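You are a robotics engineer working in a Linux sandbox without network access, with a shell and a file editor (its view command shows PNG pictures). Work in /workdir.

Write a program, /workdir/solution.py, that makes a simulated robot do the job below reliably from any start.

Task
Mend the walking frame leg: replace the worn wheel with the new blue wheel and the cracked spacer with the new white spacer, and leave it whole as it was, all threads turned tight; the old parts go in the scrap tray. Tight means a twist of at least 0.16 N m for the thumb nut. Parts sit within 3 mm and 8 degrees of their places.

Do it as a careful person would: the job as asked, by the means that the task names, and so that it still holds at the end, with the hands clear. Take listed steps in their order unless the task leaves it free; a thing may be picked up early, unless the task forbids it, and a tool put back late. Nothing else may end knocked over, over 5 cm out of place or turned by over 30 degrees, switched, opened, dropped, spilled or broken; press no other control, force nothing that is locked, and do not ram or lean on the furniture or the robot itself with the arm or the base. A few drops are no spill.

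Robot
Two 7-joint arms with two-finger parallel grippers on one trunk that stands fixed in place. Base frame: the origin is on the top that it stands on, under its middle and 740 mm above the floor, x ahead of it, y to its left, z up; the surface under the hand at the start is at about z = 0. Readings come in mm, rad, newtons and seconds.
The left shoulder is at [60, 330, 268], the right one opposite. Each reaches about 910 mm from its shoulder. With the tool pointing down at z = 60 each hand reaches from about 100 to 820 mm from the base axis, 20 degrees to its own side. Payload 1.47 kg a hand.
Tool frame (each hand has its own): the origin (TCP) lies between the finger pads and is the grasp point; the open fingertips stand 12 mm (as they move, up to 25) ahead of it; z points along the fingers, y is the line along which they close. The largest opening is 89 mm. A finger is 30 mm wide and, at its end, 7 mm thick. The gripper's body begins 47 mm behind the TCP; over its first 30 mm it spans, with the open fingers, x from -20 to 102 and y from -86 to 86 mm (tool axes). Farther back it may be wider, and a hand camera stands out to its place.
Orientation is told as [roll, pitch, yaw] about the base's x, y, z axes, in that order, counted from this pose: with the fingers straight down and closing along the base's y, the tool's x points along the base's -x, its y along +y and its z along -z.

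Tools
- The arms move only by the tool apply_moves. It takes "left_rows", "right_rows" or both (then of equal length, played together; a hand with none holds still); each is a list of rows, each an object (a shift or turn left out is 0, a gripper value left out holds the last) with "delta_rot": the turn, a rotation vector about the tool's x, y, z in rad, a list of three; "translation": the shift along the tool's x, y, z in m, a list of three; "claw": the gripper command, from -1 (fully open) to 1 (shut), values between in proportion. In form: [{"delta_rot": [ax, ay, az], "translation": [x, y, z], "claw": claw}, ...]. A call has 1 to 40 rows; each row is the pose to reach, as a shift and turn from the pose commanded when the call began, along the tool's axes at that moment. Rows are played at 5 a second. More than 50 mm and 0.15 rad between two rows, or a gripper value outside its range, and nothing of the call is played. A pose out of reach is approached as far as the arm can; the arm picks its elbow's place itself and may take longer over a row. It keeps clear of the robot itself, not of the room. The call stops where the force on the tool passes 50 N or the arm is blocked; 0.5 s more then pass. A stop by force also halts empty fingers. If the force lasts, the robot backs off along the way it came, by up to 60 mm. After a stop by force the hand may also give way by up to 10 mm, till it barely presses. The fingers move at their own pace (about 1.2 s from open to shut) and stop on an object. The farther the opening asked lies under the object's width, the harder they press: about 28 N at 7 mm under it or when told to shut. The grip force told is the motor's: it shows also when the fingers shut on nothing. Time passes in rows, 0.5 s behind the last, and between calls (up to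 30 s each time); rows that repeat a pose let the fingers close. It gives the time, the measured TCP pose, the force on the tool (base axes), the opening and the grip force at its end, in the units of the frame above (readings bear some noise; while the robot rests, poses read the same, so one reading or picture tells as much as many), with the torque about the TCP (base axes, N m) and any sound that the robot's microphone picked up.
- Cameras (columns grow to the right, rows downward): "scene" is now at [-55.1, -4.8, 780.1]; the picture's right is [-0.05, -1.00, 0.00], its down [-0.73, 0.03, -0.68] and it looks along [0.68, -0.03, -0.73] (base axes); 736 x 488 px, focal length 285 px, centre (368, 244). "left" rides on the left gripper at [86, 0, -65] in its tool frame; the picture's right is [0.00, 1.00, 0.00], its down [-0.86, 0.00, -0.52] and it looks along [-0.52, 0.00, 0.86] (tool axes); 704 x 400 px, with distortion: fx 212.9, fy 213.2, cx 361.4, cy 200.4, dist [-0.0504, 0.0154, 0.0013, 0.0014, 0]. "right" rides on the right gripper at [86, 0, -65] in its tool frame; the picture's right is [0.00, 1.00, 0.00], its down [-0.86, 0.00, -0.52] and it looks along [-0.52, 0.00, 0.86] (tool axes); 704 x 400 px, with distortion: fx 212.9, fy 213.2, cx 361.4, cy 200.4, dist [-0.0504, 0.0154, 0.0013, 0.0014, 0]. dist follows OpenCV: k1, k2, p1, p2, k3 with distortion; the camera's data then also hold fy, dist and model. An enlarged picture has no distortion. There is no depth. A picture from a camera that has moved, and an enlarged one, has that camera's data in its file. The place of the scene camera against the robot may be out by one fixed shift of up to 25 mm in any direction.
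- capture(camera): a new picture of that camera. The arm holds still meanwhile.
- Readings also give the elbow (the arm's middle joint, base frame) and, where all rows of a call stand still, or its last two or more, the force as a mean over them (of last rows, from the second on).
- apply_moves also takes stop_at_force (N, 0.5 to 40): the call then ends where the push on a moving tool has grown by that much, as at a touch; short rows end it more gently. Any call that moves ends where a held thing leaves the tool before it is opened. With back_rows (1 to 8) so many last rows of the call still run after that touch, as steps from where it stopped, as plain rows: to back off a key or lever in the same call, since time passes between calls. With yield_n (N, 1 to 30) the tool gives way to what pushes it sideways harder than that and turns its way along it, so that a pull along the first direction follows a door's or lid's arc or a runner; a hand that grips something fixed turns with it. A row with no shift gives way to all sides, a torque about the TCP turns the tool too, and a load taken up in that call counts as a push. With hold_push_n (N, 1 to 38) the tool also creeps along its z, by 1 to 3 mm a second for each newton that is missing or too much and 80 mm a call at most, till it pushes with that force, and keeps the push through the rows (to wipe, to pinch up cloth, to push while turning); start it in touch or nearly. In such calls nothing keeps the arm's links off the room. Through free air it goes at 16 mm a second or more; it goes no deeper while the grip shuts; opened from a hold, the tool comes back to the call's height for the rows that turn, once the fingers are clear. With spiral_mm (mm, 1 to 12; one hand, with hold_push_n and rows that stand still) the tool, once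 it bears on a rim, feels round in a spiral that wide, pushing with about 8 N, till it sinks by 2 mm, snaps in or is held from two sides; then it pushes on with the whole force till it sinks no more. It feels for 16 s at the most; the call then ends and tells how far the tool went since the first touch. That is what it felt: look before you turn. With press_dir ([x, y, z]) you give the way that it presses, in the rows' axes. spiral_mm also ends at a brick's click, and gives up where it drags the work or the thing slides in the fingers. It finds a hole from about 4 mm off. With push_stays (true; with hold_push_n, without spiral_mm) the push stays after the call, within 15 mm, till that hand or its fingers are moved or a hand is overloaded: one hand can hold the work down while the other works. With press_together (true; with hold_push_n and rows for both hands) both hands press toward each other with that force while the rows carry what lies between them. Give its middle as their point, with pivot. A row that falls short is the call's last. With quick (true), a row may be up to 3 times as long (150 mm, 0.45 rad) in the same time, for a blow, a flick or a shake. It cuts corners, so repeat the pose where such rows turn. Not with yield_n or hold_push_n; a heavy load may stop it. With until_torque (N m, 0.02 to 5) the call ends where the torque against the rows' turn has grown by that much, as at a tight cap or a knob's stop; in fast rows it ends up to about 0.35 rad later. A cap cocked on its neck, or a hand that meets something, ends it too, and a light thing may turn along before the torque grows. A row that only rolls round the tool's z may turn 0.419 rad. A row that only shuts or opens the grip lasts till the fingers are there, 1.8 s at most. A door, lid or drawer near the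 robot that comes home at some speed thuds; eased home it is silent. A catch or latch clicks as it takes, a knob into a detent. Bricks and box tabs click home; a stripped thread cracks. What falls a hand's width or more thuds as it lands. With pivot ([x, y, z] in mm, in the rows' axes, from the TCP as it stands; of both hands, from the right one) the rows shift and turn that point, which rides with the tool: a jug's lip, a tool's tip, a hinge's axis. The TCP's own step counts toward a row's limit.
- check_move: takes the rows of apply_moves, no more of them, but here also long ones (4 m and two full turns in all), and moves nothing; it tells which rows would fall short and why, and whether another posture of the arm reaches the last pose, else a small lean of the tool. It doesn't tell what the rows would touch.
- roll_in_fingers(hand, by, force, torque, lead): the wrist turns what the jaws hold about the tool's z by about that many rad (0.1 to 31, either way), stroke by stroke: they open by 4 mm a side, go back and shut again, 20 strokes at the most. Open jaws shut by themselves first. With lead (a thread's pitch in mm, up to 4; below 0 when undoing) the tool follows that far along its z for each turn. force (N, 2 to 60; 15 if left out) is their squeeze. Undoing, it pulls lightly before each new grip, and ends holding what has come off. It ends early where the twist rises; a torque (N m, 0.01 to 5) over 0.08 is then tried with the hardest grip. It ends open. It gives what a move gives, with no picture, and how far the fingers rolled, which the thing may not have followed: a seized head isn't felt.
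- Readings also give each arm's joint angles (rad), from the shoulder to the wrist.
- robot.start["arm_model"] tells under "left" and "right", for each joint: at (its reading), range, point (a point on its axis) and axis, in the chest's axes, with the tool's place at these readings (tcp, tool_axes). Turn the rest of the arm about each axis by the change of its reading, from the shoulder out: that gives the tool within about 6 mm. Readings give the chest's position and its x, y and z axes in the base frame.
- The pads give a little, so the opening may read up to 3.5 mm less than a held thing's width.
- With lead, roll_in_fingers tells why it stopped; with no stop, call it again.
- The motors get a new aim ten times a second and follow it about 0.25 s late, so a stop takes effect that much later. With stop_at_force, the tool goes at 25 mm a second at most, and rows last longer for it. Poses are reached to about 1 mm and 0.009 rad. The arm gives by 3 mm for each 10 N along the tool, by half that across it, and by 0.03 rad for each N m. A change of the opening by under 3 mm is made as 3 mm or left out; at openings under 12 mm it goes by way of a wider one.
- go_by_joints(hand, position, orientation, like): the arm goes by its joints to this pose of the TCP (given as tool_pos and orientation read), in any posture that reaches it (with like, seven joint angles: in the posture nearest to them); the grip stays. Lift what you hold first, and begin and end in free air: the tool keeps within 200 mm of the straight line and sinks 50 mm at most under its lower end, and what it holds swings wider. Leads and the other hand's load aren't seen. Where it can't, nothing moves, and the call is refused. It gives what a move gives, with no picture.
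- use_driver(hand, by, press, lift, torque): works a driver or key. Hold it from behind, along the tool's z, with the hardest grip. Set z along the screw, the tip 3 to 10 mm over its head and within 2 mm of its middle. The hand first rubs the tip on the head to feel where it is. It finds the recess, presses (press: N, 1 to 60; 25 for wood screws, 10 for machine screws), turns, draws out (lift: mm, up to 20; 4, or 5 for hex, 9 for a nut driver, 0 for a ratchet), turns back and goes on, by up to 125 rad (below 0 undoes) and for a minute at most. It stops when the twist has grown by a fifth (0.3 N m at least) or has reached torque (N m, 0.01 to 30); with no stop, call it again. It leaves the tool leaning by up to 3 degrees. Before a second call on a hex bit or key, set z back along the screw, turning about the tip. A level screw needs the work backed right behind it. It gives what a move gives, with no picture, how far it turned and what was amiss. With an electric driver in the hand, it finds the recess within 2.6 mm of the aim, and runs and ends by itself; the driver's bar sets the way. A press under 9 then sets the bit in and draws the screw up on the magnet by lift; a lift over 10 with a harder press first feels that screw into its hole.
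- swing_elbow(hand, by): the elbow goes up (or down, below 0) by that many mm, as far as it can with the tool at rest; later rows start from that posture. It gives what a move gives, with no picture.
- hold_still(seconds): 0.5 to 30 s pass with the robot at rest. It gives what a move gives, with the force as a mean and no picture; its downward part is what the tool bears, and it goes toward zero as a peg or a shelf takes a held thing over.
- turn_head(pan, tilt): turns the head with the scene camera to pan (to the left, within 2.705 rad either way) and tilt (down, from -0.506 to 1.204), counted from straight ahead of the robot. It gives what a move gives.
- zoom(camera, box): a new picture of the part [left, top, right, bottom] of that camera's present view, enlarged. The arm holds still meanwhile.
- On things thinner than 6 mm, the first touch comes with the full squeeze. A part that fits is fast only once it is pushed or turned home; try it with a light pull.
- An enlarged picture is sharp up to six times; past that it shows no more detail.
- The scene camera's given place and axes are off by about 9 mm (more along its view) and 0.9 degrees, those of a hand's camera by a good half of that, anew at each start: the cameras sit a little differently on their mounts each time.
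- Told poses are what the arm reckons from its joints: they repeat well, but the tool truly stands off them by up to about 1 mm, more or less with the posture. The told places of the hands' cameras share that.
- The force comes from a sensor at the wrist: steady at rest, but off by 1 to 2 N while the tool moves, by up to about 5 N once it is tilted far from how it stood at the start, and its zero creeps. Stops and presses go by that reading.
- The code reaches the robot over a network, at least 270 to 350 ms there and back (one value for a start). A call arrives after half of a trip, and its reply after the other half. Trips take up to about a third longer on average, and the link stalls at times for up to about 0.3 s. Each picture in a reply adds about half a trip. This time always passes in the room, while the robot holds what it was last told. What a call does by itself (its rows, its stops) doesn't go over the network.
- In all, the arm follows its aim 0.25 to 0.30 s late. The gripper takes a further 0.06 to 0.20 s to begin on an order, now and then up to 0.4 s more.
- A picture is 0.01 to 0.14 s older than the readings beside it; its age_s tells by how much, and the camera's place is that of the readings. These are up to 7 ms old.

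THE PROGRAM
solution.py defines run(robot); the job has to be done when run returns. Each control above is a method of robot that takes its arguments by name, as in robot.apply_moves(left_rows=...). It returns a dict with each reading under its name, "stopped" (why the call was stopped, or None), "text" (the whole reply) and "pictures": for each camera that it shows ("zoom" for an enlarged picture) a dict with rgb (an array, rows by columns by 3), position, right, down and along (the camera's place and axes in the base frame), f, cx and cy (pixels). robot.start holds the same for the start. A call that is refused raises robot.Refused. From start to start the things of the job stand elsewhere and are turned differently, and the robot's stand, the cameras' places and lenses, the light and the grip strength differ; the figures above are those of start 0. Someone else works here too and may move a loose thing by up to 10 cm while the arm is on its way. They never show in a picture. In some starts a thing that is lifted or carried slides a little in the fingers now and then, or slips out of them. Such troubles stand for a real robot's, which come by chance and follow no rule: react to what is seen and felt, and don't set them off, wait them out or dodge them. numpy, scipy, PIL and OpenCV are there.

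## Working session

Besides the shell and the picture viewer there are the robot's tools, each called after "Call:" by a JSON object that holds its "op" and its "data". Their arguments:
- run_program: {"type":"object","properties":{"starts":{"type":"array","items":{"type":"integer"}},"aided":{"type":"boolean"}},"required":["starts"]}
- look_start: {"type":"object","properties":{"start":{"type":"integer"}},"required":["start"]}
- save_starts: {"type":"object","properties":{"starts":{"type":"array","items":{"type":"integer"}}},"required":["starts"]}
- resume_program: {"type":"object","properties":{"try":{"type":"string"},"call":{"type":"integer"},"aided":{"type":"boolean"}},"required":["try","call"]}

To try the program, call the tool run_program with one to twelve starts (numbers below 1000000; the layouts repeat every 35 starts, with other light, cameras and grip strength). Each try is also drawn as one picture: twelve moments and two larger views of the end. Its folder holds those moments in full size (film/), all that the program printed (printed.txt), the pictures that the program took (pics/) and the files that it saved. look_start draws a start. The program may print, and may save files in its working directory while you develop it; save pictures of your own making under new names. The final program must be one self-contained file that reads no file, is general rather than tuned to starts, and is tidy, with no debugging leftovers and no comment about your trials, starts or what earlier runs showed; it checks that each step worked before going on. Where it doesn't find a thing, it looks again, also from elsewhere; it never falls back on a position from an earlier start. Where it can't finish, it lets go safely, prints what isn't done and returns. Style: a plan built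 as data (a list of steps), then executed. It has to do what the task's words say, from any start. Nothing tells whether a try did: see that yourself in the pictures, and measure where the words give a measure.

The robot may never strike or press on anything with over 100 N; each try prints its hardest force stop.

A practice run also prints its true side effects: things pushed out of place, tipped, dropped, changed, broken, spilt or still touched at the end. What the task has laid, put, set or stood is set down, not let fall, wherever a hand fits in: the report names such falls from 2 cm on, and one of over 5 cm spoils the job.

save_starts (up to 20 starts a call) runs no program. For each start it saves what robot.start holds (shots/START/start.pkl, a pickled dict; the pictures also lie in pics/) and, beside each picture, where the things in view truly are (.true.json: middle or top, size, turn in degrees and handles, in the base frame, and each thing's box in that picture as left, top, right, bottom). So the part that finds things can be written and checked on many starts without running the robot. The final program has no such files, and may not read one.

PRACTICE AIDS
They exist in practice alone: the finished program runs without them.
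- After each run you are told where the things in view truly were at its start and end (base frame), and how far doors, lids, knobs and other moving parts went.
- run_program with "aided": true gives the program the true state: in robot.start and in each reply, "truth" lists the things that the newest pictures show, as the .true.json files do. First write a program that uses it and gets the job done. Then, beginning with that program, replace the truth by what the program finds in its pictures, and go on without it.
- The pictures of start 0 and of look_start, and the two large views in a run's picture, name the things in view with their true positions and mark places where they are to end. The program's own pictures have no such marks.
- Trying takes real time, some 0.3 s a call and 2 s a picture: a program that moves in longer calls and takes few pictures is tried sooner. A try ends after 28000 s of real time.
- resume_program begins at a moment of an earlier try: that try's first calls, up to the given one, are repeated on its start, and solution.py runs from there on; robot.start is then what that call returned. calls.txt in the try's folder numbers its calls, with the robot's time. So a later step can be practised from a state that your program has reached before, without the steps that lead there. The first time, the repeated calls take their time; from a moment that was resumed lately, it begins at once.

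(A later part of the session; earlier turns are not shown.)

```bash
cd /workdir && cat src/c_picture.py src/d1_vision.py src/d2_scene.py
```

```text
# ---------------------------------------------------------------- pictures

class Picture:
    """A picture with its camera; mount holds the camera's shift and turn from its told place."""

    def __init__(self, data, mount=np.zeros(6)):
        self.data, self.rgb = data, data["rgb"]
        told = np.array([data["right"], data["down"], data["along"]], float).T
        self.eye = data["position"] + told @ mount[:3]
        self.axes = told @ Rotation.from_rotvec(mount[3:]).as_matrix()
        self.focal = np.array([data["f"], data.get("fy", data["f"])], float)
        self.centre = np.array([data["cx"], data["cy"]], float)
        self.dist = data.get("dist", np.zeros(5))
        self.size = np.array(self.rgb.shape[1::-1])

    def project(self, points):
        d = (points - self.eye) @ self.axes
        x, y = np.moveaxis(np.clip(d[..., :2] / np.maximum(d[..., 2:], 1e-3), -2.5, 2.5), -1, 0)
        k1, k2, p1, p2, _ = self.dist
        r2 = x * x + y * y
        grow = 1 + k1 * r2 + k2 * r2 * r2
        bent = [x * grow + 2 * p1 * x * y + p2 * (r2 + 2 * x * x), y * grow + p1 * (r2 + 2 * y * y) + 2 * p2 * x * y]
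        return np.stack(bent, axis=-1) * self.focal + self.centre

    def shows(self, points, margin=0):
        pixels = self.project(points)
        return ((pixels >= margin) & (pixels < self.size - margin)).all(axis=-1)

    def faces(self, point, margin=0):
        """Whether it shows the point from well above."""
        return self.shows(point, margin) and unit(self.eye - point)[2] > 0.45

    def on_level(self, pixels, z):
        """The points at height z that an undistorted picture shows at these pixels."""
        flat = (pixels - self.centre) / self.focal
        rays = np.concatenate([flat, np.ones_like(flat[..., :1])], axis=-1) @ self.axes.T
        return self.eye + rays * ((z - self.eye[2]) / np.minimum(rays[..., 2], -1e-3))[..., None]

    def scale_at(self, point):
        """Pixels per mm."""
        return self.focal[0] / max((point - self.eye) @ self.axes[:, 2], 1.0)

    def box_round(self, point, reach):
        """The box of this picture's shape that shows all within reach of the point."""
        half = np.clip(reach * self.scale_at(point) / self.size[1], 1 / 12, 0.49) * self.size
        middle = np.clip(self.project(point), half, self.size - half)
        return [int(v) for v in np.concatenate([middle - half, middle + half])]


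def sample(image, pixels):
    return cv2.remap(image, pixels.astype(np.float32), None, cv2.INTER_LINEAR)


def tones(rgb):
    """Warmth, greenness and brightness of colours, as logs of ratios."""
    red, green, blue = np.moveaxis(np.log(rgb.astype(np.float32) + 8), -1, 0)
    return np.stack([red - blue, green - (red + blue) / 2, (red + green + blue) / 3], axis=-1)


def filled(picture, outlines):
    """The mask of what lies within the convex hulls of these sets of pixels."""
    mask = np.zeros(picture.rgb.shape[:2], np.uint8)
    for pixels in outlines:
        cv2.fillConvexPoly(mask, cv2.convexHull(np.int32(pixels * 16)), 1, shift=4)
    return mask > 0


class Camera:
    """Takes enlarged pictures; its view tells what it would show as it stands."""

    def __init__(self, robot, name):
        self.robot, self.name, self.mount = robot, name, np.zeros(6)
        self.view_data = robot.start["pictures"][name]

    @property
    def view(self):
        return Picture(self.view_data, self.mount)

    def picture(self, point, reach):
        """An enlarged picture of all within reach of the point."""
        reply = self.robot.zoom(camera=self.name, box=self.view.box_round(point, reach))
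        return Picture(reply["pictures"]["zoom"], self.mount)


# ---------------------------------------------------------------- finding round parts by their edges

# Limits of warmth, greenness and brightness (see tones).
COLOURS = {
    "red": ((0.5, 2.5), (-1.0, -0.2), (0, 9)),
    "yellow": ((0.5, 2.0), (0.1, 0.6), (0, 9)),
    "blue": ((-2.0, -0.25), (-0.25, 0.1), (0, 9)),
    "black": ((-0.25, 0.5), (-0.15, 0.18), (0, 4.6)),
    "grey": ((-0.2, 0.55), (-0.15, 0.2), (0, 9)),
    "steel": ((-0.25, 0.55), (-0.15, 0.2), (3.6, 9)),
    "white": ((-0.2, 0.55), (-0.15, 0.2), (4.1, 9)),
}
CLEAR_FIT, FAIR_FIT, FAINT_FIT = 0.48, 0.37, 0.27       # edge scores
COMPASS = level(np.arange(8) * np.pi / 4)[:, :2].T
SIDE_WEIGHTS = np.array([3, 3, 3, 2, 2, 1, 1, 1]) / 16      # the worst sides of an outline count most


def coloured(kind, tone):
    low, high = np.transpose(COLOURS[kind.colour])
    return ((tone > low) & (tone < high)).all(axis=-1)


def edge_image(picture, blur):
    """The structure tensor of the log colours: how much they step, and which way."""
    shade = cv2.GaussianBlur(np.log(picture.rgb.astype(np.float32) + 20), (0, 0), blur)
    down, across = np.gradient(shade * 2.5 * blur, axis=(0, 1))
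    return np.stack([dot(across, across), dot(across, down), dot(down, down)], axis=-1).astype(np.float32)


def frames_toward(eye, bases, axes):
    """For each pose of a part: its frame with x toward the eye, and the eye's distance and height in it."""
    height = dot(eye - bases, axes)[:, None]
    aside = eye - bases - height * axes
    toward = unit(aside + 1e-6)
    return np.stack([toward, np.cross(axes, toward), axes], axis=1), dot(aside, toward)[:, None], height


def edges_of(kind, out, height):
    """Points on the part's edges, their directions and whether the eye sees them, in the frame above."""
    corners = np.array([(kind.bore[0], 0), *kind.outline, (kind.bore[1], kind.height)], float)
    faces = unit(np.diff(corners, axis=0))
    points, ways, seen = [], [], []

    def add(r, z, angle, way, visible):
        angle = np.broadcast_to(angle, visible.shape)
        points.append(level(angle) * r + UP * z)
        ways.append(level(angle + np.pi / 2) if way is None else level(angle) * way[0] + UP * way[1])
        seen.append(visible)

    def facing(face, r, z, angle):
        return face[1] * (out * np.cos(angle) - r) - face[0] * (height - z) > 0

    for i, (r, z) in enumerate(corners):
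        angle = np.linspace(0, 2 * np.pi, 16 if r > 7 else 8, endpoint=False) + 0.2
        if r > 0:
            beside = faces[max(i - 1, 0):i + 1]
            meet = np.any if beside[0, 0] * beside[-1, 1] >= beside[0, 1] * beside[-1, 0] else np.all
            add(r, z, angle, None, meet([facing(face, r, z, angle) for face in beside], axis=0))
    for corner, step, face in zip(corners, np.diff(corners, axis=0), faces):
        count = int(round(step[1] / 5))
        for r, z in (corner + step * (i + 0.5) / count for i in range(count)):
            cosine = (r + face[0] / face[1] * (height - z)) / np.maximum(out, 1e-6)
            add(r, z, np.arccos(np.clip(cosine, -1, 1)) * [-1, 1], face, np.tile(abs(cosine) < 1, 2))
    return [np.concatenate(rows, axis=1) for rows in (points, ways, seen)]


def edge_scores(picture, edges, kind, bases, axes, unhidden=None):
    """From 0 to 1 for each pose: how well the picture's edges run along the part's, on all its sides."""
    frames, out, height = frames_toward(picture.eye, bases, axes)
    points, ways, seen = edges_of(kind, out, height)
    points, ways = bases[:, None] + points @ frames, ways @ frames
    pixels = picture.project(points)
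    u, v = np.moveaxis(picture.project(points + 0.2 * ways) - pixels, -1, 0)
    length = np.hypot(u, v) + 1e-9
    u, v = u / length, v / length
    uu, uv, vv = np.moveaxis(sample(edges, pixels), -1, 0)
    along = np.maximum(uu * u * u + 2 * uv * u * v + vv * v * v, 0)
    across, along = np.sqrt(np.maximum(uu + vv - along, 0)), np.sqrt(along)
    if unhidden:
        seen = seen & unhidden(points)
    x, y = np.moveaxis(pixels - picture.project(bases + axes * kind.height / 2)[:, None], -1, 0)
    outward = np.stack([v, -u], axis=-1) * np.sign(x * v - y * u)[..., None]
    sides = np.maximum(outward @ COMPASS - 0.7, 0) * (seen * length)[..., None]
    scores = np.einsum("nk,nks->ns", (across - along) / (across + along + 0.08), sides) / (sides.sum(axis=1) + 1e-6)
    return np.sort(scores, axis=1) @ SIDE_WEIGHTS


def climb(picture, kind, pose_of, starts, steps, unhidden=None):
    """(score, values) of the best fit near the starts; pose_of turns rows of values into bases and axes."""
    values, steps = np.array(starts, float), np.array(steps, float)
    around = np.array(list(itertools.product(*[(0, -1, 1) if step else (0,) for step in steps])))
    scale = picture.scale_at(pose_of(values)[0][0])
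    while True:
        edges = edge_image(picture, max(0.45 * steps[0] * scale, 0.3 * scale, 0.8))
        for _ in range(3):
            tried = values[:, None] + around * steps
            scores = edge_scores(picture, edges, kind, *pose_of(tried.reshape(-1, len(steps))), unhidden)
            scores = scores.reshape(len(values), -1)
            values = tried[np.arange(len(values)), scores.argmax(axis=1)]
        if steps[0] < 0.12:
            return scores.max(axis=1), values
        steps /= 2


def looks_like(picture, kind, base, axis):
    """Whether the body there (of a wheel, the hub) has the part's colour."""
    ring = level(np.arange(12) * np.pi / 6) @ square_to(axis) * 0.8 * kind.width / 2
    ends = [base + ring + axis * z for z in (kind.grip_from, kind.height - 1)]
    inside = filled(picture, [picture.project(np.vstack(ends))])
    return inside.any() and coloured(kind, np.median(tones(picture.rgb[inside]), axis=0))


def resting_at(kind, z, upness):
    """The pose_of of a part on a level at height z; its values are its middle's x and y, and its bearing."""
    def pose_of(values):
        axes = level(values[:, 2]) * np.sqrt(1 - upness ** 2) + UP * upness
        return np.insert(values[:, :2], 2, z + kind.under_middle(upness), axis=1) - axes * kind.height / 2, axes
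    return pose_of


def likely_places(picture, edges, kind, point, reach, step):
    """The places within reach of the point at which the picture has edges and the part's colour."""
    span = np.arange(-reach, reach + 1, step)
    places = point + np.stack(np.meshgrid(span, span, 0), axis=-1)[:, :, 0]
    pixels = picture.project(places + UP * (kind.grip_from + kind.height) / 2)
    window = (int(kind.width * picture.scale_at(point)) + 1,) * 2
    colour = cv2.blur(coloured(kind, tones(picture.rgb)).astype(np.float32), window)
    busy = cv2.blur((edges[..., 0] + edges[..., 2] > 0.1 ** 2).astype(np.float32), window)
    return places[(sample(colour, pixels) > 0.3) & (sample(busy, pixels) > 0.08)]


def candidates(picture, kind, point, reach, rests, free=None):
    """(score, base, axis) of the fits of a part that rests within reach of the point, at its height, best first."""
    scale = picture.scale_at(point)
    step = max(1.7 / scale, 1.5, kind.radius / 20)
    edges = edge_image(picture, 0.5 * step * scale)
    places, fits = likely_places(picture, edges, kind, point, reach, step), []
    if free and len(places):
        places = places[free(places)]
    for upness in rests if len(places) else ():
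        pose_of, leans = resting_at(kind, point[2], upness), abs(upness) < 1
        either_way = upness == 0 and kind.bore[1]
        bearings = np.arange(0, np.pi if either_way else 2 * np.pi, np.pi / 6) if leans else np.zeros(1)
        scores = np.array([edge_scores(picture, edges, kind, *pose_of(np.insert(places[:, :2], 2, bearing, axis=1)))
                           for bearing in bearings])
        bearings, scores, starts = bearings[scores.argmax(axis=0)], scores.max(axis=0), []
        while len(starts) < 3 + reach / 20 and scores.max() > 0:
            best = scores.argmax()
            starts.append([*places[best, :2], bearings[best]])
            scores[np.linalg.norm(places - places[best], axis=1) < 3 * step] = 0
        if starts:
            scores, values = climb(picture, kind, pose_of, starts, [step / 2, step / 2, 0.2 * leans])
            fits += [fit for fit in zip(scores, *pose_of(values)) if looks_like(picture, kind, *fit[1:])]
    fits = [fit for fit in fits if not free or free(at_height(fit[1] + fit[2] * kind.height / 2, point[2])[None])]
    return sorted(fits, key=lambda fit: -fit[0])


def find_part(picture, world, part, point, reach):
    """The fits of the part near the point, however it rests, at places where it could be seen; best first."""
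    def fits(z, rests):
        return candidates(picture, part.kind, at_height(point, z), reach, rests,
                          lambda places: ~world.hides(part, places, picture.eye))
    spokes = world.perch_under(part, point)
    if part.base is None and part.lost_at is None:      # a new part stands as it was laid out
        return fits(point[2], [1])
    if spokes is None or part.kind.is_wheel:
        return fits(point[2], part.kind.rests)
    on_top, wedged = fits(spokes + 2, part.kind.rests), fits(spokes - 9, (0.87, 0.55))
    return sorted(on_top + wedged, key=lambda fit: -fit[0])


def slid(picture, kind, base, axis, ways, starts, steps, unhidden=None):
    """(score, base) of the best fit of a part that can only shift along these ways."""
    def pose_of(values):
        return base + values @ ways, np.tile(axis, (len(values), 1))
    scores, values = climb(picture, kind, pose_of, starts, steps, unhidden)
    base = base + values[scores.argmax()] @ ways
    return scores.max() * looks_like(picture, kind, base, axis), base


def sized_up(picture, kind, base, axis):
    """A fit in which the part's distance is free too; its size in the picture tells that."""
    ways = square_to(base + axis * kind.height / 2 - picture.eye)
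    return slid(picture, kind, base, axis, ways, [(0, 0, farther) for farther in (0, -12, 12)], [1, 1, 5])


def leaned(picture, kind, base, axis):
    """(score, base, axis) of a fit in which the part's distance and lean are free too."""
    middle = base + axis * kind.height / 2
    ways, aside = square_to(middle - picture.eye), square_to(axis)[:2]

    def pose_of(values):
        axes = unit(axis + values[:, 3:] @ aside)
        return middle + values[:, :3] @ ways - axes * kind.height / 2, axes
    starts = [(0, 0, farther, 0, 0) for farther in (0, -14, 14)]
    scores, values = climb(picture, kind, pose_of, starts, [1.5, 1.5, 6, 0.1, 0.1])
    base, axis = (rows[scores.argmax()] for rows in pose_of(values))
    return scores.max() * looks_like(picture, kind, base, axis), base, axis


def closer_fit(picture, world, part, score, base, axis):
    """(score, base, axis) of a fit again, freed from its level if the part seems to rest on something else."""
    kind, fits = part.kind, [(score, base, axis)]
    leaning = min(abs(axis[2] - upness) for upness in (1, 0, -0.7, -1)) > 0.01
    if (sized := sized_up(picture, kind, base, axis))[1][2] > base[2] + 7 or part.place == "perch":
        fits.append((*sized, axis))
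    if leaning or fits[-1][0] < CLEAR_FIT:
        if (freed := leaned(picture, kind, *fits[-1][1:]))[0] > fits[-1][0] + 0.08 or leaning:
            fits.append(freed)
    least = max(sized[0], fits[-1][0]) - 0.15
    return next((fit for fit in fits[::-1] if fit[0] > least and world.bears(replace(part, base=fit[1], axis=fit[2]))),
                (0, base, axis))


def is_another(picture, world, part, score, base, axis):
    """Whether one of the other loose small parts, moved to this place, would fit the picture better."""
    foot = replace(part, base=base, axis=axis).lowest
    others = [other.kind for other in world.parts.values()
              if other is not part and other.place != "axle" and not (other.kind.is_wheel or part.kind.is_wheel)]
    return any(fit[0] > score + 0.02 for kind in others for fit in candidates(picture, kind, foot, 10, kind.rests))


def find_on_axle(picture, kind, axle):
    """(score, base) of the part's best fit at any height from its seat to the axle's tip."""
    ways = np.array([UP, unit(np.cross(axle - picture.eye, UP))])
    return slid(picture, kind, axle, UP, ways, [(z, 0) for z in np.arange(kind.seat, AXLE_TOP + 1, 3)], [1, 0.7])


def find_held(picture, arm):
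    """(score, offset) of the held part, which may have sunk a little between the pads."""
    hold, position, axes = arm.hold, arm.position, arm.axes

    def unhidden(points):
        _, y, z = np.moveaxis((points - position) @ axes, -1, 0)
        return (abs(y) < hold.gap / 2 - 1) | (abs(y) > hold.gap / 2 + 15) & (z > TIP_DEPTH)
    ways = np.array([downward(0.4), [0, 1, 0]]) @ axes.T
    score, base = slid(picture, hold.part.kind, arm.held_base, axes @ hold.axis, ways,
                       [(sunk, 0) for sunk in range(-4, 11, 2)], [0.7, 0.4], unhidden)
    return score, (base - position) @ axes * [1, 0, 1]


def solve_mount(sightings, part):
    """(camera's error, part's base, misfit) that best explain these (picture, base seen in it)."""
    middle = part.axis * part.kind.height / 2

    def errors(values):
        rows = [values[:6] / [4, 4, 4, 0.008, 0.008, 0.008]]
        for picture, base in sightings:
            camera = Picture(picture.data, values[:6])
            expected = (at_height(values[6:], part.base[2]) + middle - camera.eye) @ camera.axes
            seen = (base + middle - picture.eye) @ picture.axes
            distance = np.linalg.norm(seen)
            rows += [(unit(expected) * distance - seen) / 0.3, [(np.linalg.norm(expected) / distance - 1) / 0.015]]
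        return np.concatenate(rows)
    start = [0, 0, 0, 0, 0, 0, *sightings[0][1][:2]]
    fit = least_squares(errors, start, loss="soft_l1", x_scale=[1, 1, 1, 0.002, 0.002, 0.002, 1, 1])
    return fit.x[:6], at_height(fit.x[6:], part.base[2]), fit.cost


# ---------------------------------------------------------------- finding the big things by their colours

BENCH_FROM = 165.0          # nearer than this is the robot's own stand
WORK_AREA = np.array([[x, y, 0] for x in range(300, 800, 20) for y in range(-600, 600, 20)], float)


def blobs(mask, least):
    """The pixels of each connected patch that has at least so many, the largest first."""
    _, labels, stats, _ = cv2.connectedComponentsWithStats(mask.astype(np.uint8))
    sizes = stats[:, cv2.CC_STAT_AREA]
    return [np.argwhere(labels == i)[:, ::-1] for i in np.argsort(-sizes) if i > 0 and sizes[i] >= least]


def box_corners(along, across, height):
    return np.array(list(itertools.product(along, across, (0, height))), float)


def fit_outline(picture, worth, bodies, starts, steps):
    """(x, y, angle) at which the convex bodies cover the pixels of most worth, and the worth of each of those."""
    def covered(place):
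        axes = Rotation.from_euler("z", place[2]).as_matrix()
        return worth[filled(picture, [picture.project(body @ axes.T + at_height(place, 0)) for body in bodies])]

    def gain(place):
        return covered(place).sum()
    best, steps = max(np.array(starts, float), key=gain), np.diag(steps)
    for halvings in np.repeat(range(6), 5):
        best = max([best, *(best + steps / 2 ** halvings), *(best - steps / 2 ** halvings)], key=gain)
    return best, np.append(covered(best), 0)


def find_tray(picture):
    """(middle, angle) of the green tray, or None.  Things may hide parts of it, but bench and floor can't."""
    warm, green, bright = np.moveaxis(tones(cv2.GaussianBlur(picture.rgb, (0, 0), 0.8)), -1, 0)
    bench = abs(warm - np.percentile(warm, 15)) < 0.17
    green, bare = green > 0.27, (green < 0.15) & (bench | (bright < 4.2) & (warm > 0.4))
    for patch in blobs(green, 300)[:1]:
        middle = picture.on_level(patch.mean(axis=0), TRAY_WALL / 2)
        starts = [(*(middle + off * level(angle))[:2], angle)
                  for angle in np.arange(0, np.pi, 0.2) for off in (-70, -35, 0, 35, 70)]
        body = box_corners(*np.outer(TRAY_HALF, (-1, 1)), TRAY_WALL)
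        place, worth = fit_outline(picture, 1.0 * green - bare - 0.05, [body], starts, [16, 16, 0.1])
        if worth.mean() > 0.2:
            return at_height(place, 0), place[2]
    return None


class Survey:
    """A picture of the whole bench, sorted by colour."""

    def __init__(self, picture):
        self.picture = picture
        tone = tones(cv2.GaussianBlur(picture.rgb, (0, 0), 0.8))
        tone -= np.median(sample(tone, picture.project(WORK_AREA)[None])[0], axis=0)
        warm, green, bright = np.moveaxis(tone, -1, 0)
        self.bare = (abs(warm) < 0.17) & (abs(green) < 0.07) & (abs(bright + 0.1) < 0.7)
        pixels = np.moveaxis(np.indices(picture.size), 0, -1).transpose(1, 0, 2)
        ahead = picture.on_level(pixels, 0)[..., 0] > BENCH_FROM
        bench = filled(picture, blobs(self.bare, 1)[:1]) & ahead
        self.red = bench & (warm > 0.7) & (green < -0.25)
        self.wood = bench & (warm > 0.9) & (green > -0.25)
        self.cream = (bench & (bright > -0.7) | ahead & (bright > 0)) & (abs(warm - 0.48) < 0.31) & (abs(green) < 0.12)

    def axle(self):
        """The axle is under the red cap that has a wheel below it; None if there is no such cap."""
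        wheel, cap = KINDS["worn wheel"], KINDS["end cap"]
        spots = [self.picture.on_level(blob.mean(axis=0), cap.seat + cap.height / 2) for blob in blobs(self.red, 12)]
        if spots:
            scores, _ = climb(self.picture, wheel, resting_at(wheel, wheel.seat, 1), spots, [3, 3, 0])
            if scores.max() > 0.2:
                return at_height(spots[scores.argmax()], 0)
        return None

    def leg_angle(self, axle):
        bodies = [box_corners((start, end), (-half, half), height)
                  for start, end, half, height in (LEG_BLOCKS["plate"], LEG_BLOCKS["clamps"])]
        starts = [(*axle[:2], angle) for angle in np.arange(-np.pi, np.pi, 0.1)]
        return fit_outline(self.picture, self.wood - 0.3 * self.bare, bodies, starts, [0, 0, 0.05])[0][2]

    def leaflet(self):
        """(middle of its foot, axes) of the leaflet, standing or toppled; None if it is not on the bench."""
        foot, top, heel = ([(u, v, z) for v in (-LEAFLET_HALF, LEAFLET_HALF)] for u, z in LEAFLET_SIDE)
        sheets, worth = np.array([foot + top, foot + heel]), 1.0 * self.cream - self.bare
        starts = list(itertools.product(range(200, 600, 40), range(-400, 401, 50), (-0.3, 0, 0.3)))
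        place, covered = fit_outline(self.picture, worth, sheets, starts, [20, 20, 0.15])
        if covered.mean() > 0.82:
            return at_height(place, 0), Rotation.from_euler("z", place[2]).as_matrix()
        fits = []
        for patch, pitch in itertools.product(blobs(self.cream, 3000)[:1], LEAFLET_PITCHES):
            rest = Rotation.from_euler("y", pitch).as_matrix()
            bodies, middle = sheets @ rest.T, self.picture.on_level(patch.mean(axis=0), 90)
            shift = -at_height(bodies.mean(axis=(0, 1)), bodies[..., 2].min())
            starts = [(middle[0] + x, middle[1] + y, angle) for x in (-50, 0, 50) for y in (-50, 0, 50)
                      for angle in np.arange(0, 2 * np.pi, 0.2)]
            place, covered = fit_outline(self.picture, worth - 0.2, bodies + shift, starts, [20, 20, 0.15])
            turn = Rotation.from_euler("z", place[2]).as_matrix()
            fits.append((covered.sum(), at_height(place, 0) + turn @ shift, turn @ rest))
        return max(fits, key=lambda fit: fit[0])[1:] if fits else None

    def bare_spots(self, axle):
        """Points round the axle, and how far the bench is bare all round each."""
        step = 5
        points = axle + np.stack(np.meshgrid(range(-400, 401, step), range(-600, 601, step), 0), axis=-1)[:, :, 0]
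        bare = sample(cv2.medianBlur(self.bare.astype(np.uint8), 5), self.picture.project(points))
        room = step * cv2.distanceTransform(np.pad(bare, 1), cv2.DIST_L2, 5)[1:-1, 1:-1]
        return points[::5, ::5].reshape(-1, 3), room[::5, ::5].ravel()

    def tell(self, world):
        world.leg_angle, world.leaflet = self.leg_angle(world.axle), self.leaflet()
        world.tray, world.bare_spots = find_tray(self.picture), self.bare_spots(world.axle)
        if world.tray is None:
            raise Trouble("the scrap tray is not in sight")
```

Call:
{"op": "run_program", "data": {"starts": [9,44,2,5,19,23,29,8,24,11,13,79], "aided": true}}

```text
start 9: the program ran to its end; ended at 121 s after 89 calls; force stops 0; side effects: none; picture: runs/037_start9/film.png
truly, at the start (base frame, mm): white spacer middle [801.0, 188.0, 8.0], turned -138.0 degrees; blue wheel middle [625.0, 322.0, 19.0], turned 22.0 degrees; steel collar middle [590.0, 90.0, 111.0], turned 90.0 degrees; thumb nut middle [590.0, 90.0, 124.0], turned 90.0 degrees; end cap middle [590.0, 90.0, 144.0], turned 90.0 degrees; worn wheel middle [590.0, 90.0, 87.0], turned 90.0 degrees; cracked spacer middle [590.0, 90.0, 60.0], turned 90.0 degrees; scrap tray top [759.0, -141.0, 4.0], turned 94.0 degrees
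truly, at the end (base frame, mm): white spacer middle [801.0, 188.0, 8.0], turned -138.0 degrees; blue wheel middle [625.0, 322.0, 19.0], turned 22.0 degrees; steel collar middle [590.0, 90.0, 111.0], turned 90.0 degrees; thumb nut middle [590.0, 90.0, 124.0], turned 90.0 degrees; end cap middle [590.0, 90.0, 144.0], turned 90.0 degrees; worn wheel middle [590.0, 90.0, 87.0], turned 90.0 degrees; cracked spacer middle [590.0, 90.0, 60.0], turned 90.0 degrees; scrap tray top [759.0, -141.0, 4.0], turned 94.0 degrees
  no hand can slide the scrap tray
  no hand can slide the scrap tray
  no hand can slide the scrap tray
  no hand can slide the scrap tray
  no hand can slide the scrap tray
  no hand can slide the scrap tray
  no hand can slide the scrap tray
  no hand can slide the scrap tray
not done: see that the scrap tray is free; pull off the end cap; unscrew the thumb nut; lift off the steel collar; lift off the worn wheel; lift off the cracked spacer; gather what has strayed; gather the scrap; fit the white spacer; fit the blue wheel; refit the steel collar; screw the thumb nut on tight; press the end cap on; leave the worn wheel in the scrap tray; leave the cracked spacer in the scrap tray; leave the scrap tray in its place; take the hands clear
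real s 124

start 44: the program ran to its end; ended at 945 s after 269 calls; force stops 0; side effects: none; picture: runs/037_start44/film.png
truly, at the start (base frame, mm): white spacer middle [801.0, 188.0, 8.0], turned -138.0 degrees; blue wheel middle [625.0, 322.0, 19.0], turned 22.0 degrees; steel collar middle [590.0, 90.0, 111.0], turned 90.0 degrees; thumb nut middle [590.0, 90.0, 124.0], turned 90.0 degrees; end cap middle [590.0, 90.0, 144.0], turned 90.0 degrees; worn wheel middle [590.0, 90.0, 87.0], turned 90.0 degrees; cracked spacer middle [590.0, 90.0, 60.0], turned 90.0 degrees; scrap tray top [759.0, -141.0, 4.0], turned 94.0 degrees
truly, at the end (base frame, mm): white spacer middle [590.0, 89.0, 60.0], turned 175.0 degrees; blue wheel middle [590.0, 90.0, 87.0], turned 17.0 degrees; steel collar middle [590.0, 90.0, 111.0], turned 53.0 degrees; thumb nut middle [590.0, 90.0, 124.0], turned -168.0 degrees; end cap middle [590.0, 90.0, 144.0], turned 21.0 degrees; worn wheel middle [753.0, -78.0, 23.0], turned 21.0 degrees; cracked spacer middle [727.0, -187.0, 12.0], turned 31.0 degrees; scrap tray top [756.0, -119.0, 4.0], turned 94.0 degrees
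  the fingers missed the blue wheel
  the blue wheel is not as it was
real s 1006

start 2: the program ran to its end; ended at 1048 s after 324 calls; force stops 0; side effects: walker wheel old was dropped, not set down; picture: runs/037_start2/film.png
truly, at the start (base frame, mm): white spacer middle [457.0, -31.0, 8.0], turned 10.0 degrees; blue wheel middle [683.0, 122.0, 19.0], turned -55.0 degrees; thumb nut middle [540.0, -10.0, 124.0], turned 90.0 degrees; end cap middle [540.0, -10.0, 144.0], turned 90.0 degrees; worn wheel middle [540.0, -10.0, 87.0], turned 90.0 degrees; scrap tray top [632.0, -351.0, 4.0], turned 91.0 degrees; leaflet middle [323.0, 16.0, 133.0], turned 91.0 degrees
truly, at the end (base frame, mm): white spacer middle [540.0, -10.0, 60.0], turned 108.0 degrees; blue wheel middle [540.0, -10.0, 87.0], turned -62.0 degrees; steel collar middle [540.0, -10.0, 111.0], turned 121.0 degrees; thumb nut middle [540.0, -10.0, 124.0], turned -52.0 degrees; end cap middle [540.0, -10.0, 144.0], turned 12.0 degrees; worn wheel middle [650.0, -313.0, 23.0], turned 47.0 degrees; cracked spacer middle [636.0, -416.0, 12.0], turned -103.0 degrees; scrap tray top [640.0, -351.0, 4.0], turned 87.0 degrees
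  the worn wheel slipped out of the fingers
  the white spacer is not as it was
  the white spacer slipped out of the fingers
  the end cap slipped out of the fingers
  the end cap slipped out of the fingers
real s 1045

start 5: the program ran to its end; ended at 1064 s after 304 calls; force stops 0; side effects: none; picture: runs/037_start5/film.png
truly, at the start (base frame, mm): white spacer middle [578.0, 56.0, 8.0], turned -39.0 degrees; blue wheel middle [793.0, -190.0, 19.0], turned -1.0 degrees; thumb nut middle [640.0, -110.0, 124.0], turned 90.0 degrees; end cap middle [640.0, -110.0, 144.0], turned 90.0 degrees; worn wheel middle [640.0, -110.0, 87.0], turned 90.0 degrees; cracked spacer middle [640.0, -110.0, 60.0], turned 90.0 degrees; scrap tray top [771.0, -432.0, 4.0], turned 60.0 degrees; leaflet middle [414.0, -114.0, 133.0], turned 93.0 degrees
truly, at the end (base frame, mm): white spacer middle [640.0, -110.0, 60.0], turned -36.0 degrees; blue wheel middle [640.0, -110.0, 87.0], turned -51.0 degrees; steel collar middle [640.0, -110.0, 111.0], turned 9.0 degrees; thumb nut middle [640.0, -110.0, 124.0], turned 71.0 degrees; end cap middle [640.0, -110.0, 144.0], turned 133.0 degrees; worn wheel middle [757.0, -461.0, 23.0], turned 48.0 degrees; cracked spacer middle [802.0, -379.0, 15.0], turned -149.0 degrees; scrap tray top [771.0, -432.0, 4.0], turned 60.0 degrees
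  the steel collar slipped out of the fingers
  no hand can bring the steel collar to the bench for now
  the cracked spacer slipped out of the fingers
  the thumb nut slipped out of the fingers
real s 1166

start 19: the program ran to its end; ended at 847 s after 228 calls; force stops 0; side effects: walker spacer old was dropped, not set down; picture: runs/037_start19/film.png
truly, at the start (base frame, mm): white spacer middle [497.0, -36.0, 8.0], turned -148.0 degrees; blue wheel middle [627.0, 142.0, 19.0], turned -90.0 degrees; steel collar middle [590.0, -10.0, 111.0], turned 90.0 degrees; thumb nut middle [590.0, -10.0, 124.0], turned 90.0 degrees; end cap middle [590.0, -10.0, 144.0], turned 90.0 degrees; worn wheel middle [590.0, -10.0, 87.0], turned 90.0 degrees; cracked spacer middle [590.0, -10.0, 60.0], turned 90.0 degrees; scrap tray top [693.0, -372.0, 4.0], turned 76.0 degrees; leaflet middle [326.0, 8.0, 133.0], turned 91.0 degrees
truly, at the end (base frame, mm): white spacer middle [590.0, -10.0, 60.0], turned -94.0 degrees; blue wheel middle [590.0, -10.0, 87.0], turned -41.0 degrees; steel collar middle [590.0, -10.0, 111.0], turned -16.0 degrees; thumb nut middle [590.0, -10.0, 124.0], turned -88.0 degrees; end cap middle [590.0, -10.0, 144.0], turned 172.0 degrees; worn wheel middle [689.0, -403.0, 23.0], turned 87.0 degrees; cracked spacer middle [692.0, -317.0, 12.0], turned -154.0 degrees; scrap tray top [693.0, -372.0, 4.0], turned 76.0 degrees
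  the cracked spacer slipped out of the fingers
  the steel collar slipped out of the fingers
real s 885

start 23: the program ran to its end; ended at 978 s after 272 calls; force stops 0; side effects: walker wheel old was dropped, not set down; picture: runs/037_start23/film.png
truly, at the start (base frame, mm): white spacer middle [631.0, 425.0, 8.0], turned -55.0 degrees; blue wheel middle [493.0, 401.0, 19.0], turned 32.0 degrees; steel collar middle [540.0, 90.0, 111.0], turned 90.0 degrees; thumb nut middle [540.0, 90.0, 124.0], turned 90.0 degrees; end cap middle [540.0, 90.0, 144.0], turned 90.0 degrees; worn wheel middle [540.0, 90.0, 87.0], turned 90.0 degrees; scrap tray top [674.0, -257.0, 4.0], turned 112.0 degrees; leaflet middle [281.0, 0.0, 133.0], turned 91.0 degrees
truly, at the end (base frame, mm): 
  the thumb nut slipped out of the fingers
  the worn wheel slipped out of the fingers
real s 984

start 29: the program ran to its end; ended at 1033 s after 321 calls; force stops 0; side effects: none; picture: runs/037_start29/film.png
truly, at the start (base frame, mm): white spacer middle [676.0, 129.0, 8.0], turned -158.0 degrees; blue wheel middle [673.0, 272.0, 19.0], turned 135.0 degrees; thumb nut middle [540.0, 90.0, 124.0], turned 90.0 degrees; end cap middle [540.0, 90.0, 144.0], turned 90.0 degrees; worn wheel middle [540.0, 90.0, 87.0], turned 90.0 degrees; scrap tray top [695.0, -179.0, 4.0], turned 85.0 degrees; leaflet middle [358.0, 20.0, 133.0], turned 76.0 degrees
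truly, at the end (base frame, mm): white spacer middle [540.0, 90.0, 60.0], turned -108.0 degrees; blue wheel middle [540.0, 90.0, 87.0], turned 137.0 degrees; steel collar middle [540.0, 90.0, 111.0], turned 168.0 degrees; thumb nut middle [540.0, 90.0, 124.0], turned 99.0 degrees; end cap middle [540.0, 90.0, 144.0], turned 88.0 degrees; worn wheel middle [698.0, -153.0, 23.0], turned 87.0 degrees; cracked spacer middle [689.0, -241.0, 12.0], turned -149.0 degrees; scrap tray top [695.0, -179.0, 4.0], turned 85.0 degrees; yarn peg middle [510.0, -660.0, 69.0], turned 90.0 degrees
  the steel collar slipped out of the fingers
  the cracked spacer slipped out of the fingers
  the steel collar does not go down the axle
  the end cap is not as it was
real s 1040

start 8: the program ran to its end; ended at 1232 s after 372 calls; force stops 0; side effects: none; picture: runs/037_start8/film.png
truly, at the start (base frame, mm): white spacer middle [583.0, 99.0, 8.0], turned 71.0 degrees; blue wheel middle [639.0, 225.0, 19.0], turned 93.0 degrees; steel collar middle [590.0, -10.0, 111.0], turned 90.0 degrees; thumb nut middle [590.0, -10.0, 124.0], turned 90.0 degrees; end cap middle [590.0, -10.0, 144.0], turned 90.0 degrees; worn wheel middle [590.0, -10.0, 87.0], turned 90.0 degrees; cracked spacer middle [590.0, -10.0, 60.0], turned 90.0 degrees; scrap tray top [675.0, -337.0, 4.0], turned 62.0 degrees; leaflet middle [355.0, -66.0, 133.0], turned 96.0 degrees
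truly, at the end (base frame, mm): white spacer middle [590.0, -10.0, 60.0], turned 111.0 degrees; blue wheel middle [590.0, -10.0, 87.0], turned 153.0 degrees; steel collar middle [590.0, -10.0, 111.0], turned -110.0 degrees; thumb nut middle [590.0, -10.0, 124.0], turned 97.0 degrees; end cap middle [590.0, -10.0, 144.0], turned 89.0 degrees; worn wheel middle [697.0, -317.0, 23.0], turned 95.0 degrees; cracked spacer middle [645.0, -397.0, 12.0], turned -131.0 degrees; scrap tray top [676.0, -338.0, 4.0], turned 63.0 degrees
  the steel collar slipped out of the fingers
  the white spacer slipped out of the fingers
  the blue wheel slipped out of the fingers
  the blue wheel does not go down the axle
real s 1285

start 24: the program ran to its end; ended at 2370 s after 1138 calls; force stops 0; side effects: walker spacer on the floor; walker wheel old was dropped, not set down; picture: runs/037_start24/film.png
truly, at the start (base frame, mm): white spacer middle [701.0, -13.0, 8.0], turned 96.0 degrees; blue wheel middle [730.0, 252.0, 19.0], turned -69.0 degrees; thumb nut middle [590.0, 40.0, 124.0], turned 90.0 degrees; end cap middle [590.0, 40.0, 144.0], turned 90.0 degrees; worn wheel middle [590.0, 40.0, 87.0], turned 90.0 degrees; scrap tray top [712.0, -314.0, 4.0], turned 112.0 degrees; leaflet middle [377.0, 34.0, 133.0], turned 78.0 degrees
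truly, at the end (base frame, mm): blue wheel middle [730.0, 252.0, 19.0], turned -69.0 degrees; steel collar middle [665.0, 390.0, 5.0], turned 82.0 degrees; thumb nut middle [515.0, 315.0, 8.0], turned -98.0 degrees; end cap middle [615.0, 164.0, 9.0], turned 170.0 degrees; worn wheel middle [711.0, -283.0, 23.0], turned 92.0 degrees; cracked spacer middle [703.0, -382.0, 12.0], turned 39.0 degrees; scrap tray top [712.0, -314.0, 4.0], turned 112.0 degrees
  the worn wheel slipped out of the fingers
  the white spacer slipped out of the fingers
  the white spacer is nowhere to be seen
  the white spacer is nowhere to be seen
  the white spacer is nowhere to be seen
  the white spacer is nowhere to be seen
  the white spacer is nowhere to be seen
  the white spacer is nowhere to be seen
  the fingers met something over the white spacer
not done: fit the white spacer; fit the blue wheel; refit the steel collar; screw the thumb nut on tight; press the end cap on; leave the worn wheel in the scrap tray; leave the cracked spacer in the scrap tray; leave the scrap tray in its place; take the hands clear
real s 2931

start 11: the program ran to its end; ended at 2119 s after 967 calls; force stops 0; side effects: none; picture: runs/037_start11/film.png
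truly, at the start (base frame, mm): white spacer middle [742.0, 214.0, 8.0], turned 35.0 degrees; blue wheel middle [498.0, 145.0, 19.0], turned -122.0 degrees; thumb nut middle [540.0, -10.0, 124.0], turned 90.0 degrees; end cap middle [540.0, -10.0, 144.0], turned 90.0 degrees; worn wheel middle [540.0, -10.0, 87.0], turned 90.0 degrees; scrap tray top [691.0, -234.0, 4.0], turned 95.0 degrees; leaflet middle [279.0, -49.0, 133.0], turned 89.0 degrees
truly, at the end (base frame, mm): white spacer middle [540.0, -10.0, 60.0], turned 54.0 degrees; blue wheel middle [540.0, -10.0, 87.0], turned 83.0 degrees; steel collar middle [619.0, 83.0, 11.0], turned 61.0 degrees; thumb nut middle [637.0, 192.0, 8.0], turned -81.0 degrees; end cap middle [570.0, 127.0, 9.0], turned 66.0 degrees; worn wheel middle [689.0, -202.0, 23.0], turned 90.0 degrees; cracked spacer middle [695.0, -293.0, 12.0], turned 70.0 degrees; scrap tray top [691.0, -234.0, 4.0], turned 95.0 degrees
  the steel collar slipped out of the fingers
  the steel collar is not as it was
  the steel collar is not as it was
  the steel collar is not as it was
  the steel collar is not as it was
  no hand can bring the steel collar to the bench for now
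  no hand can bring the steel collar to the bench for now
  no hand can bring the steel collar to the axle
  no hand can bring the steel collar to the bench for now
  no hand can bring the steel collar to the axle
  no hand can bring the steel collar to the bench for now
  no hand can bring the steel collar to the axle
  the steel collar is not as it was
  no hand can bring the steel collar to the axle
  no hand can bring the steel collar to the axle
  no hand can bring the steel collar to the axle
  the steel collar is not as it was
  the steel collar is not as it was
  the wheel may be in the way of the steel collar
  the steel collar is not as it was
  the steel collar is not as it was
  the steel collar is not as it was
  the steel collar is not as it was
  the wheel may be in the way of the steel collar
  the steel collar is not as it was
  the steel collar is not as it was
  the steel collar is not as it was
  the steel collar is not as it was
  the wheel may be in the way of the steel collar
  the steel collar is not as it was
  the steel collar is not as it was
  the steel collar is not as it was
  the steel collar is not as it was
  the wheel may be in the way of the steel collar
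not done: refit the steel collar; screw the thumb nut on tight; press the end cap on; leave the worn wheel in the scrap tray; leave the cracked spacer in the scrap tray; leave the scrap tray in its place; take the hands clear
real s 2761

start 13: the program ran to its end; ended at 1332 s after 422 calls; force stops 0; side effects: none; picture: runs/037_start13/film.png
truly, at the start (base frame, mm): white spacer middle [665.0, 302.0, 8.0], turned -55.0 degrees; blue wheel middle [774.0, 304.0, 19.0], turned -99.0 degrees; steel collar middle [640.0, 190.0, 111.0], turned 90.0 degrees; thumb nut middle [640.0, 190.0, 124.0], turned 90.0 degrees; end cap middle [640.0, 190.0, 144.0], turned 90.0 degrees; worn wheel middle [640.0, 190.0, 87.0], turned 90.0 degrees; scrap tray top [765.0, -146.0, 4.0], turned 68.0 degrees; leaflet middle [412.0, 141.0, 133.0], turned 85.0 degrees
truly, at the end (base frame, mm): white spacer middle [640.0, 190.0, 60.0], turned -25.0 degrees; blue wheel middle [640.0, 190.0, 87.0], turned -145.0 degrees; steel collar middle [640.0, 189.0, 111.0], turned 97.0 degrees; thumb nut middle [640.0, 190.0, 124.0], turned -86.0 degrees; end cap middle [640.0, 190.0, 144.0], turned 86.0 degrees; worn wheel middle [758.0, -180.0, 23.0], turned 57.0 degrees; cracked spacer middle [760.0, -78.0, 12.0], turned 53.0 degrees; scrap tray top [766.0, -145.0, 4.0], turned 68.0 degrees
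  the right camera could not be calibrated
  the worn wheel slipped out of the fingers
  the cracked spacer is not as it was
  the white spacer slipped out of the fingers
real s 1480

start 79: the program ran to its end; ended at 114 s after 89 calls; force stops 0; side effects: none; picture: runs/037_start79/film.png
truly, at the start (base frame, mm): white spacer middle [801.0, 188.0, 8.0], turned -138.0 degrees; blue wheel middle [625.0, 322.0, 19.0], turned 22.0 degrees; thumb nut middle [590.0, 90.0, 124.0], turned 90.0 degrees; end cap middle [590.0, 90.0, 144.0], turned 90.0 degrees; worn wheel middle [590.0, 90.0, 87.0], turned 90.0 degrees; cracked spacer middle [590.0, 90.0, 60.0], turned 90.0 degrees; scrap tray top [759.0, -141.0, 4.0], turned 94.0 degrees
truly, at the end (base frame, mm): white spacer middle [801.0, 188.0, 8.0], turned -138.0 degrees; blue wheel middle [625.0, 322.0, 19.0], turned 22.0 degrees; steel collar middle [590.0, 90.0, 111.0], turned 90.0 degrees; thumb nut middle [590.0, 90.0, 124.0], turned 90.0 degrees; end cap middle [590.0, 90.0, 144.0], turned 90.0 degrees; worn wheel middle [590.0, 90.0, 87.0], turned 90.0 degrees; scrap tray top [759.0, -141.0, 4.0], turned 94.0 degrees
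  no hand can slide the scrap tray
  no hand can slide the scrap tray
  no hand can slide the scrap tray
  no hand can slide the scrap tray
  no hand can slide the scrap tray
  no hand can slide the scrap tray
  no hand can slide the scrap tray
  no hand can slide the scrap tray
not done: see that the scrap tray is free; pull off the end cap; unscrew the thumb nut; lift off the steel collar; lift off the worn wheel; lift off the cracked spacer; gather what has strayed; gather the scrap; fit the white spacer; fit the blue wheel; refit the steel collar; screw the thumb nut on tight; press the end cap on; leave the worn wheel in the scrap tray; leave the cracked spacer in the scrap tray; leave the scrap tray in its place; take the hands clear
real s 117
```

```bash
cd /workdir; for s in 9 79; do grep -n "find_tray\|>>" runs/037_start$s/log.txt | head -12 | cut -c1-260; done; diff <(sed -n '/def choose_shove/,/^def [a-z]*_nudge\|^# ---/p' src_v36/b_choice.py) <(sed -n '/def choose_shove/,/^def [a-z]*_nudge\|^# ---/p' src/b_choice.py); grep -n "def slide_tray" -A24 src_v36/f_job.py; cat dev/cases.py | head -40
```

```text
5:        find_tray (array([ 765.78, -141.83,    0.  ]), np.float64(93.46374033071552)) {'name': 'scrap tray', 'top': [759.0, -141.0, 4.0], 'size': [224.0, 154.0], 'yaw': 94.0}
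14:        find_tray (array([ 768.86, -144.32,    0.  ]), np.float64(93.46374033071554)) {'name': 'scrap tray', 'top': [759.0, -141.0, 4.0], 'size': [224.0, 154.0], 'yaw': 94.0}
15:    >> done: look over the bench
36:    >> done: find the blue wheel
44:    >> done: find the white spacer
46:        find_tray (array([ 759.31, -143.42,    0.  ]), np.float64(93.64278964169392)) {'name': 'scrap tray', 'top': [759.0, -141.0, 4.0], 'size': [224.0, 154.0], 'yaw': 94.0}
48:        find_tray (array([ 759.02, -143.33,    0.  ]), np.float64(93.64278964169392)) {'name': 'scrap tray', 'top': [759.0, -141.0, 4.0], 'size': [224.0, 154.0], 'yaw': 94.0}
49:    >>   no hand can slide the scrap tray
52:        find_tray (array([ 759.13, -143.3 ,    0.  ]), np.float64(93.46374033071554)) {'name': 'scrap tray', 'top': [759.0, -141.0, 4.0], 'size': [224.0, 154.0], 'yaw': 94.0}
54:        find_tray (array([ 758.67, -143.4 ,    0.  ]), np.float64(93.10564170875878)) {'name': 'scrap tray', 'top': [759.0, -141.0, 4.0], 'size': [224.0, 154.0], 'yaw': 94.0}
55:    >>   no hand can slide the scrap tray
58:        find_tray (array([ 759.21, -143.21,    0.  ]), np.float64(93.8218389526723)) {'name': 'scrap tray', 'top': [759.0, -141.0, 4.0], 'size': [224.0, 154.0], 'yaw': 94.0}
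5:        find_tray (array([ 761.5 , -136.09,    0.  ]), np.float64(94.17993757462907)) {'name': 'scrap tray', 'top': [759.0, -141.0, 4.0], 'size': [224.0, 154.0], 'yaw': 94.0}
14:        find_tray (array([ 770.29, -142.53,    0.  ]), np.float64(95.07518412952096)) {'name': 'scrap tray', 'top': [759.0, -141.0, 4.0], 'size': [224.0, 154.0], 'yaw': 94.0}
15:    >> done: look over the bench
36:    >> done: find the blue wheel
44:    >> done: find the white spacer
46:        find_tray (array([ 761.83, -143.73,    0.  ]), np.float64(94.00088826365068)) {'name': 'scrap tray', 'top': [759.0, -141.0, 4.0], 'size': [224.0, 154.0], 'yaw': 94.0}
48:        find_tray (array([ 762.37, -143.63,    0.  ]), np.float64(94.53803619658582)) {'name': 'scrap tray', 'top': [759.0, -141.0, 4.0], 'size': [224.0, 154.0], 'yaw': 94.0}
49:    >>   no hand can slide the scrap tray
52:        find_tray (array([ 762.08, -143.6 ,    0.  ]), np.float64(95.61233206245612)) {'name': 'scrap tray', 'top': [759.0, -141.0, 4.0], 'size': [224.0, 154.0], 'yaw': 94.0}
54:        find_tray (array([ 760.24, -143.63,    0.  ]), np.float64(94.89613481854259)) {'name': 'scrap tray', 'top': [759.0, -141.0, 4.0], 'size': [224.0, 154.0], 'yaw': 94.0}
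55:    >>   no hand can slide the scrap tray
58:        find_tray (array([ 761.83, -143.77,    0.  ]), np.float64(94.35898688560744)) {'name': 'scrap tray', 'top': [759.0, -141.0, 4.0], 'size': [224.0, 154.0], 'yaw': 94.0}
1,2c1,2
< def choose_shove(world, start, shift, side_costs):
<     """(side, pose) with the shut fingertips at the start from which the hand can go on by the shift, or None."""
---
> def choose_shove(world, start, shift, side_costs, moving):
>     """The best push of the fingertips from the start on by the shift, or None; moving names what is pushed."""
3a4
>     staying = [solid for solid in solids if solid[0] not in moving]
6,9c7,12
<         found = reach.best_heading(start, tip, tilt, HOVER, solids, 0, touching=("tray",))
<         if found and min(reach.margins(found[1][None] + [*shift, 0, 0], solids, 0, touching=("tray",)))[0] > 0:
<             options.append((found[0] + side_costs[side] + 45 * abs(tilt), side, found[1]))
<     return min(options, key=lambda option: option[0])[1:] if options else None
---
>         if found := reach.best_heading(start, tip, tilt, HOVER, solids, 0, least_room=SNUG):
>             cost, end = found[0] + side_costs[side] + 45 * abs(tilt), found[1] + [*shift, 0, 0]
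>             limits, room = reach.margins(between([found[1], end, raised(end, HOVER)], 12, 1), staying, 0)
>             if limits.min() > 0 and room.min() > SNUG:
>                 options.append(Transfer(side, found[1], end, "aside", start + shift, cost))
>     return min(options, key=lambda option: option.cost, default=None)
12c15
< # ---------------------------------------------------------------- standing up a part that has fallen
---
> def choose_nudge(world, part, side_costs):
422:    def slide_tray(self, out_by):
423-        """Brings the tray so far out of its own place, with the shut fingers against its outer end wall."""
424-        home, out = self.tray_home
425-        for _ in range(4):
426-            self.look_at_tray()
427-            middle = self.world.tray[0]
428-            by = out_by - (middle - home) @ out
429-            if abs(by) < 15:
430-                return
431-            start = middle + out * (TRAY_HALF[0] - 32 * np.sign(by)) + UP * (TRAY_FLOOR + 7)
432-            shift = out * (by + 20 * np.sign(by))
433-            if not (shove := choose_shove(self.world, start, shift, self.side_costs())):
434-                raise Trouble("no hand can slide the scrap tray")
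435-            arm, pose = self.call_out(shove[0], start), shove[1]
436-            self.travel(arm, raised(pose, HOVER), 0)
437-            if not arm.follow([pose], step=4, stop_at_force=5):
438-                arm.follow([pose + [*shift, 0, 0], pose + [*(shift - 8 * unit(shift)), 0, 0]], step=5, stop_at_force=12)
439-            arm.rise(pose[2] + HOVER)
440-            self.world.tray = middle + out * by, self.world.tray[1]
441-        raise Trouble("the scrap tray does not slide")
442-
443-    def uncover_tray(self):
444-        """Draws the tray out if the leaflet lies over it."""
445-        if self.tray_home or np.any(tray_way_out(self.world)):
446-            self.look_at_tray()
exec(open('/workdir/dev/data.py').read())
def world_of(e):
    w=World(); vars(w).update(pickle.loads(e['world']))
    for k,(pl,b,a) in e['parts'].items(): p=w.parts[k]; p.place,p.base,p.axis=pl,b,a
    return w
def drop_cases():
    out=[]
    for d in sorted(glob.glob('/workdir/runs/026_start*')):
        for e in entries(d):
            if e['why'][1]=='_drop':
                lost=[n for n,(pl,b,a) in e['parts'].items() if pl=='bench']
                name=[n for n in ('white spacer','end cap','thumb nut','steel collar') if e['parts'][n][0]=='bench'][-1]
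                t=e['truth'].get(name)
                if t and t['centre'][2]>0: out.append((e,name,t))
    return out
```

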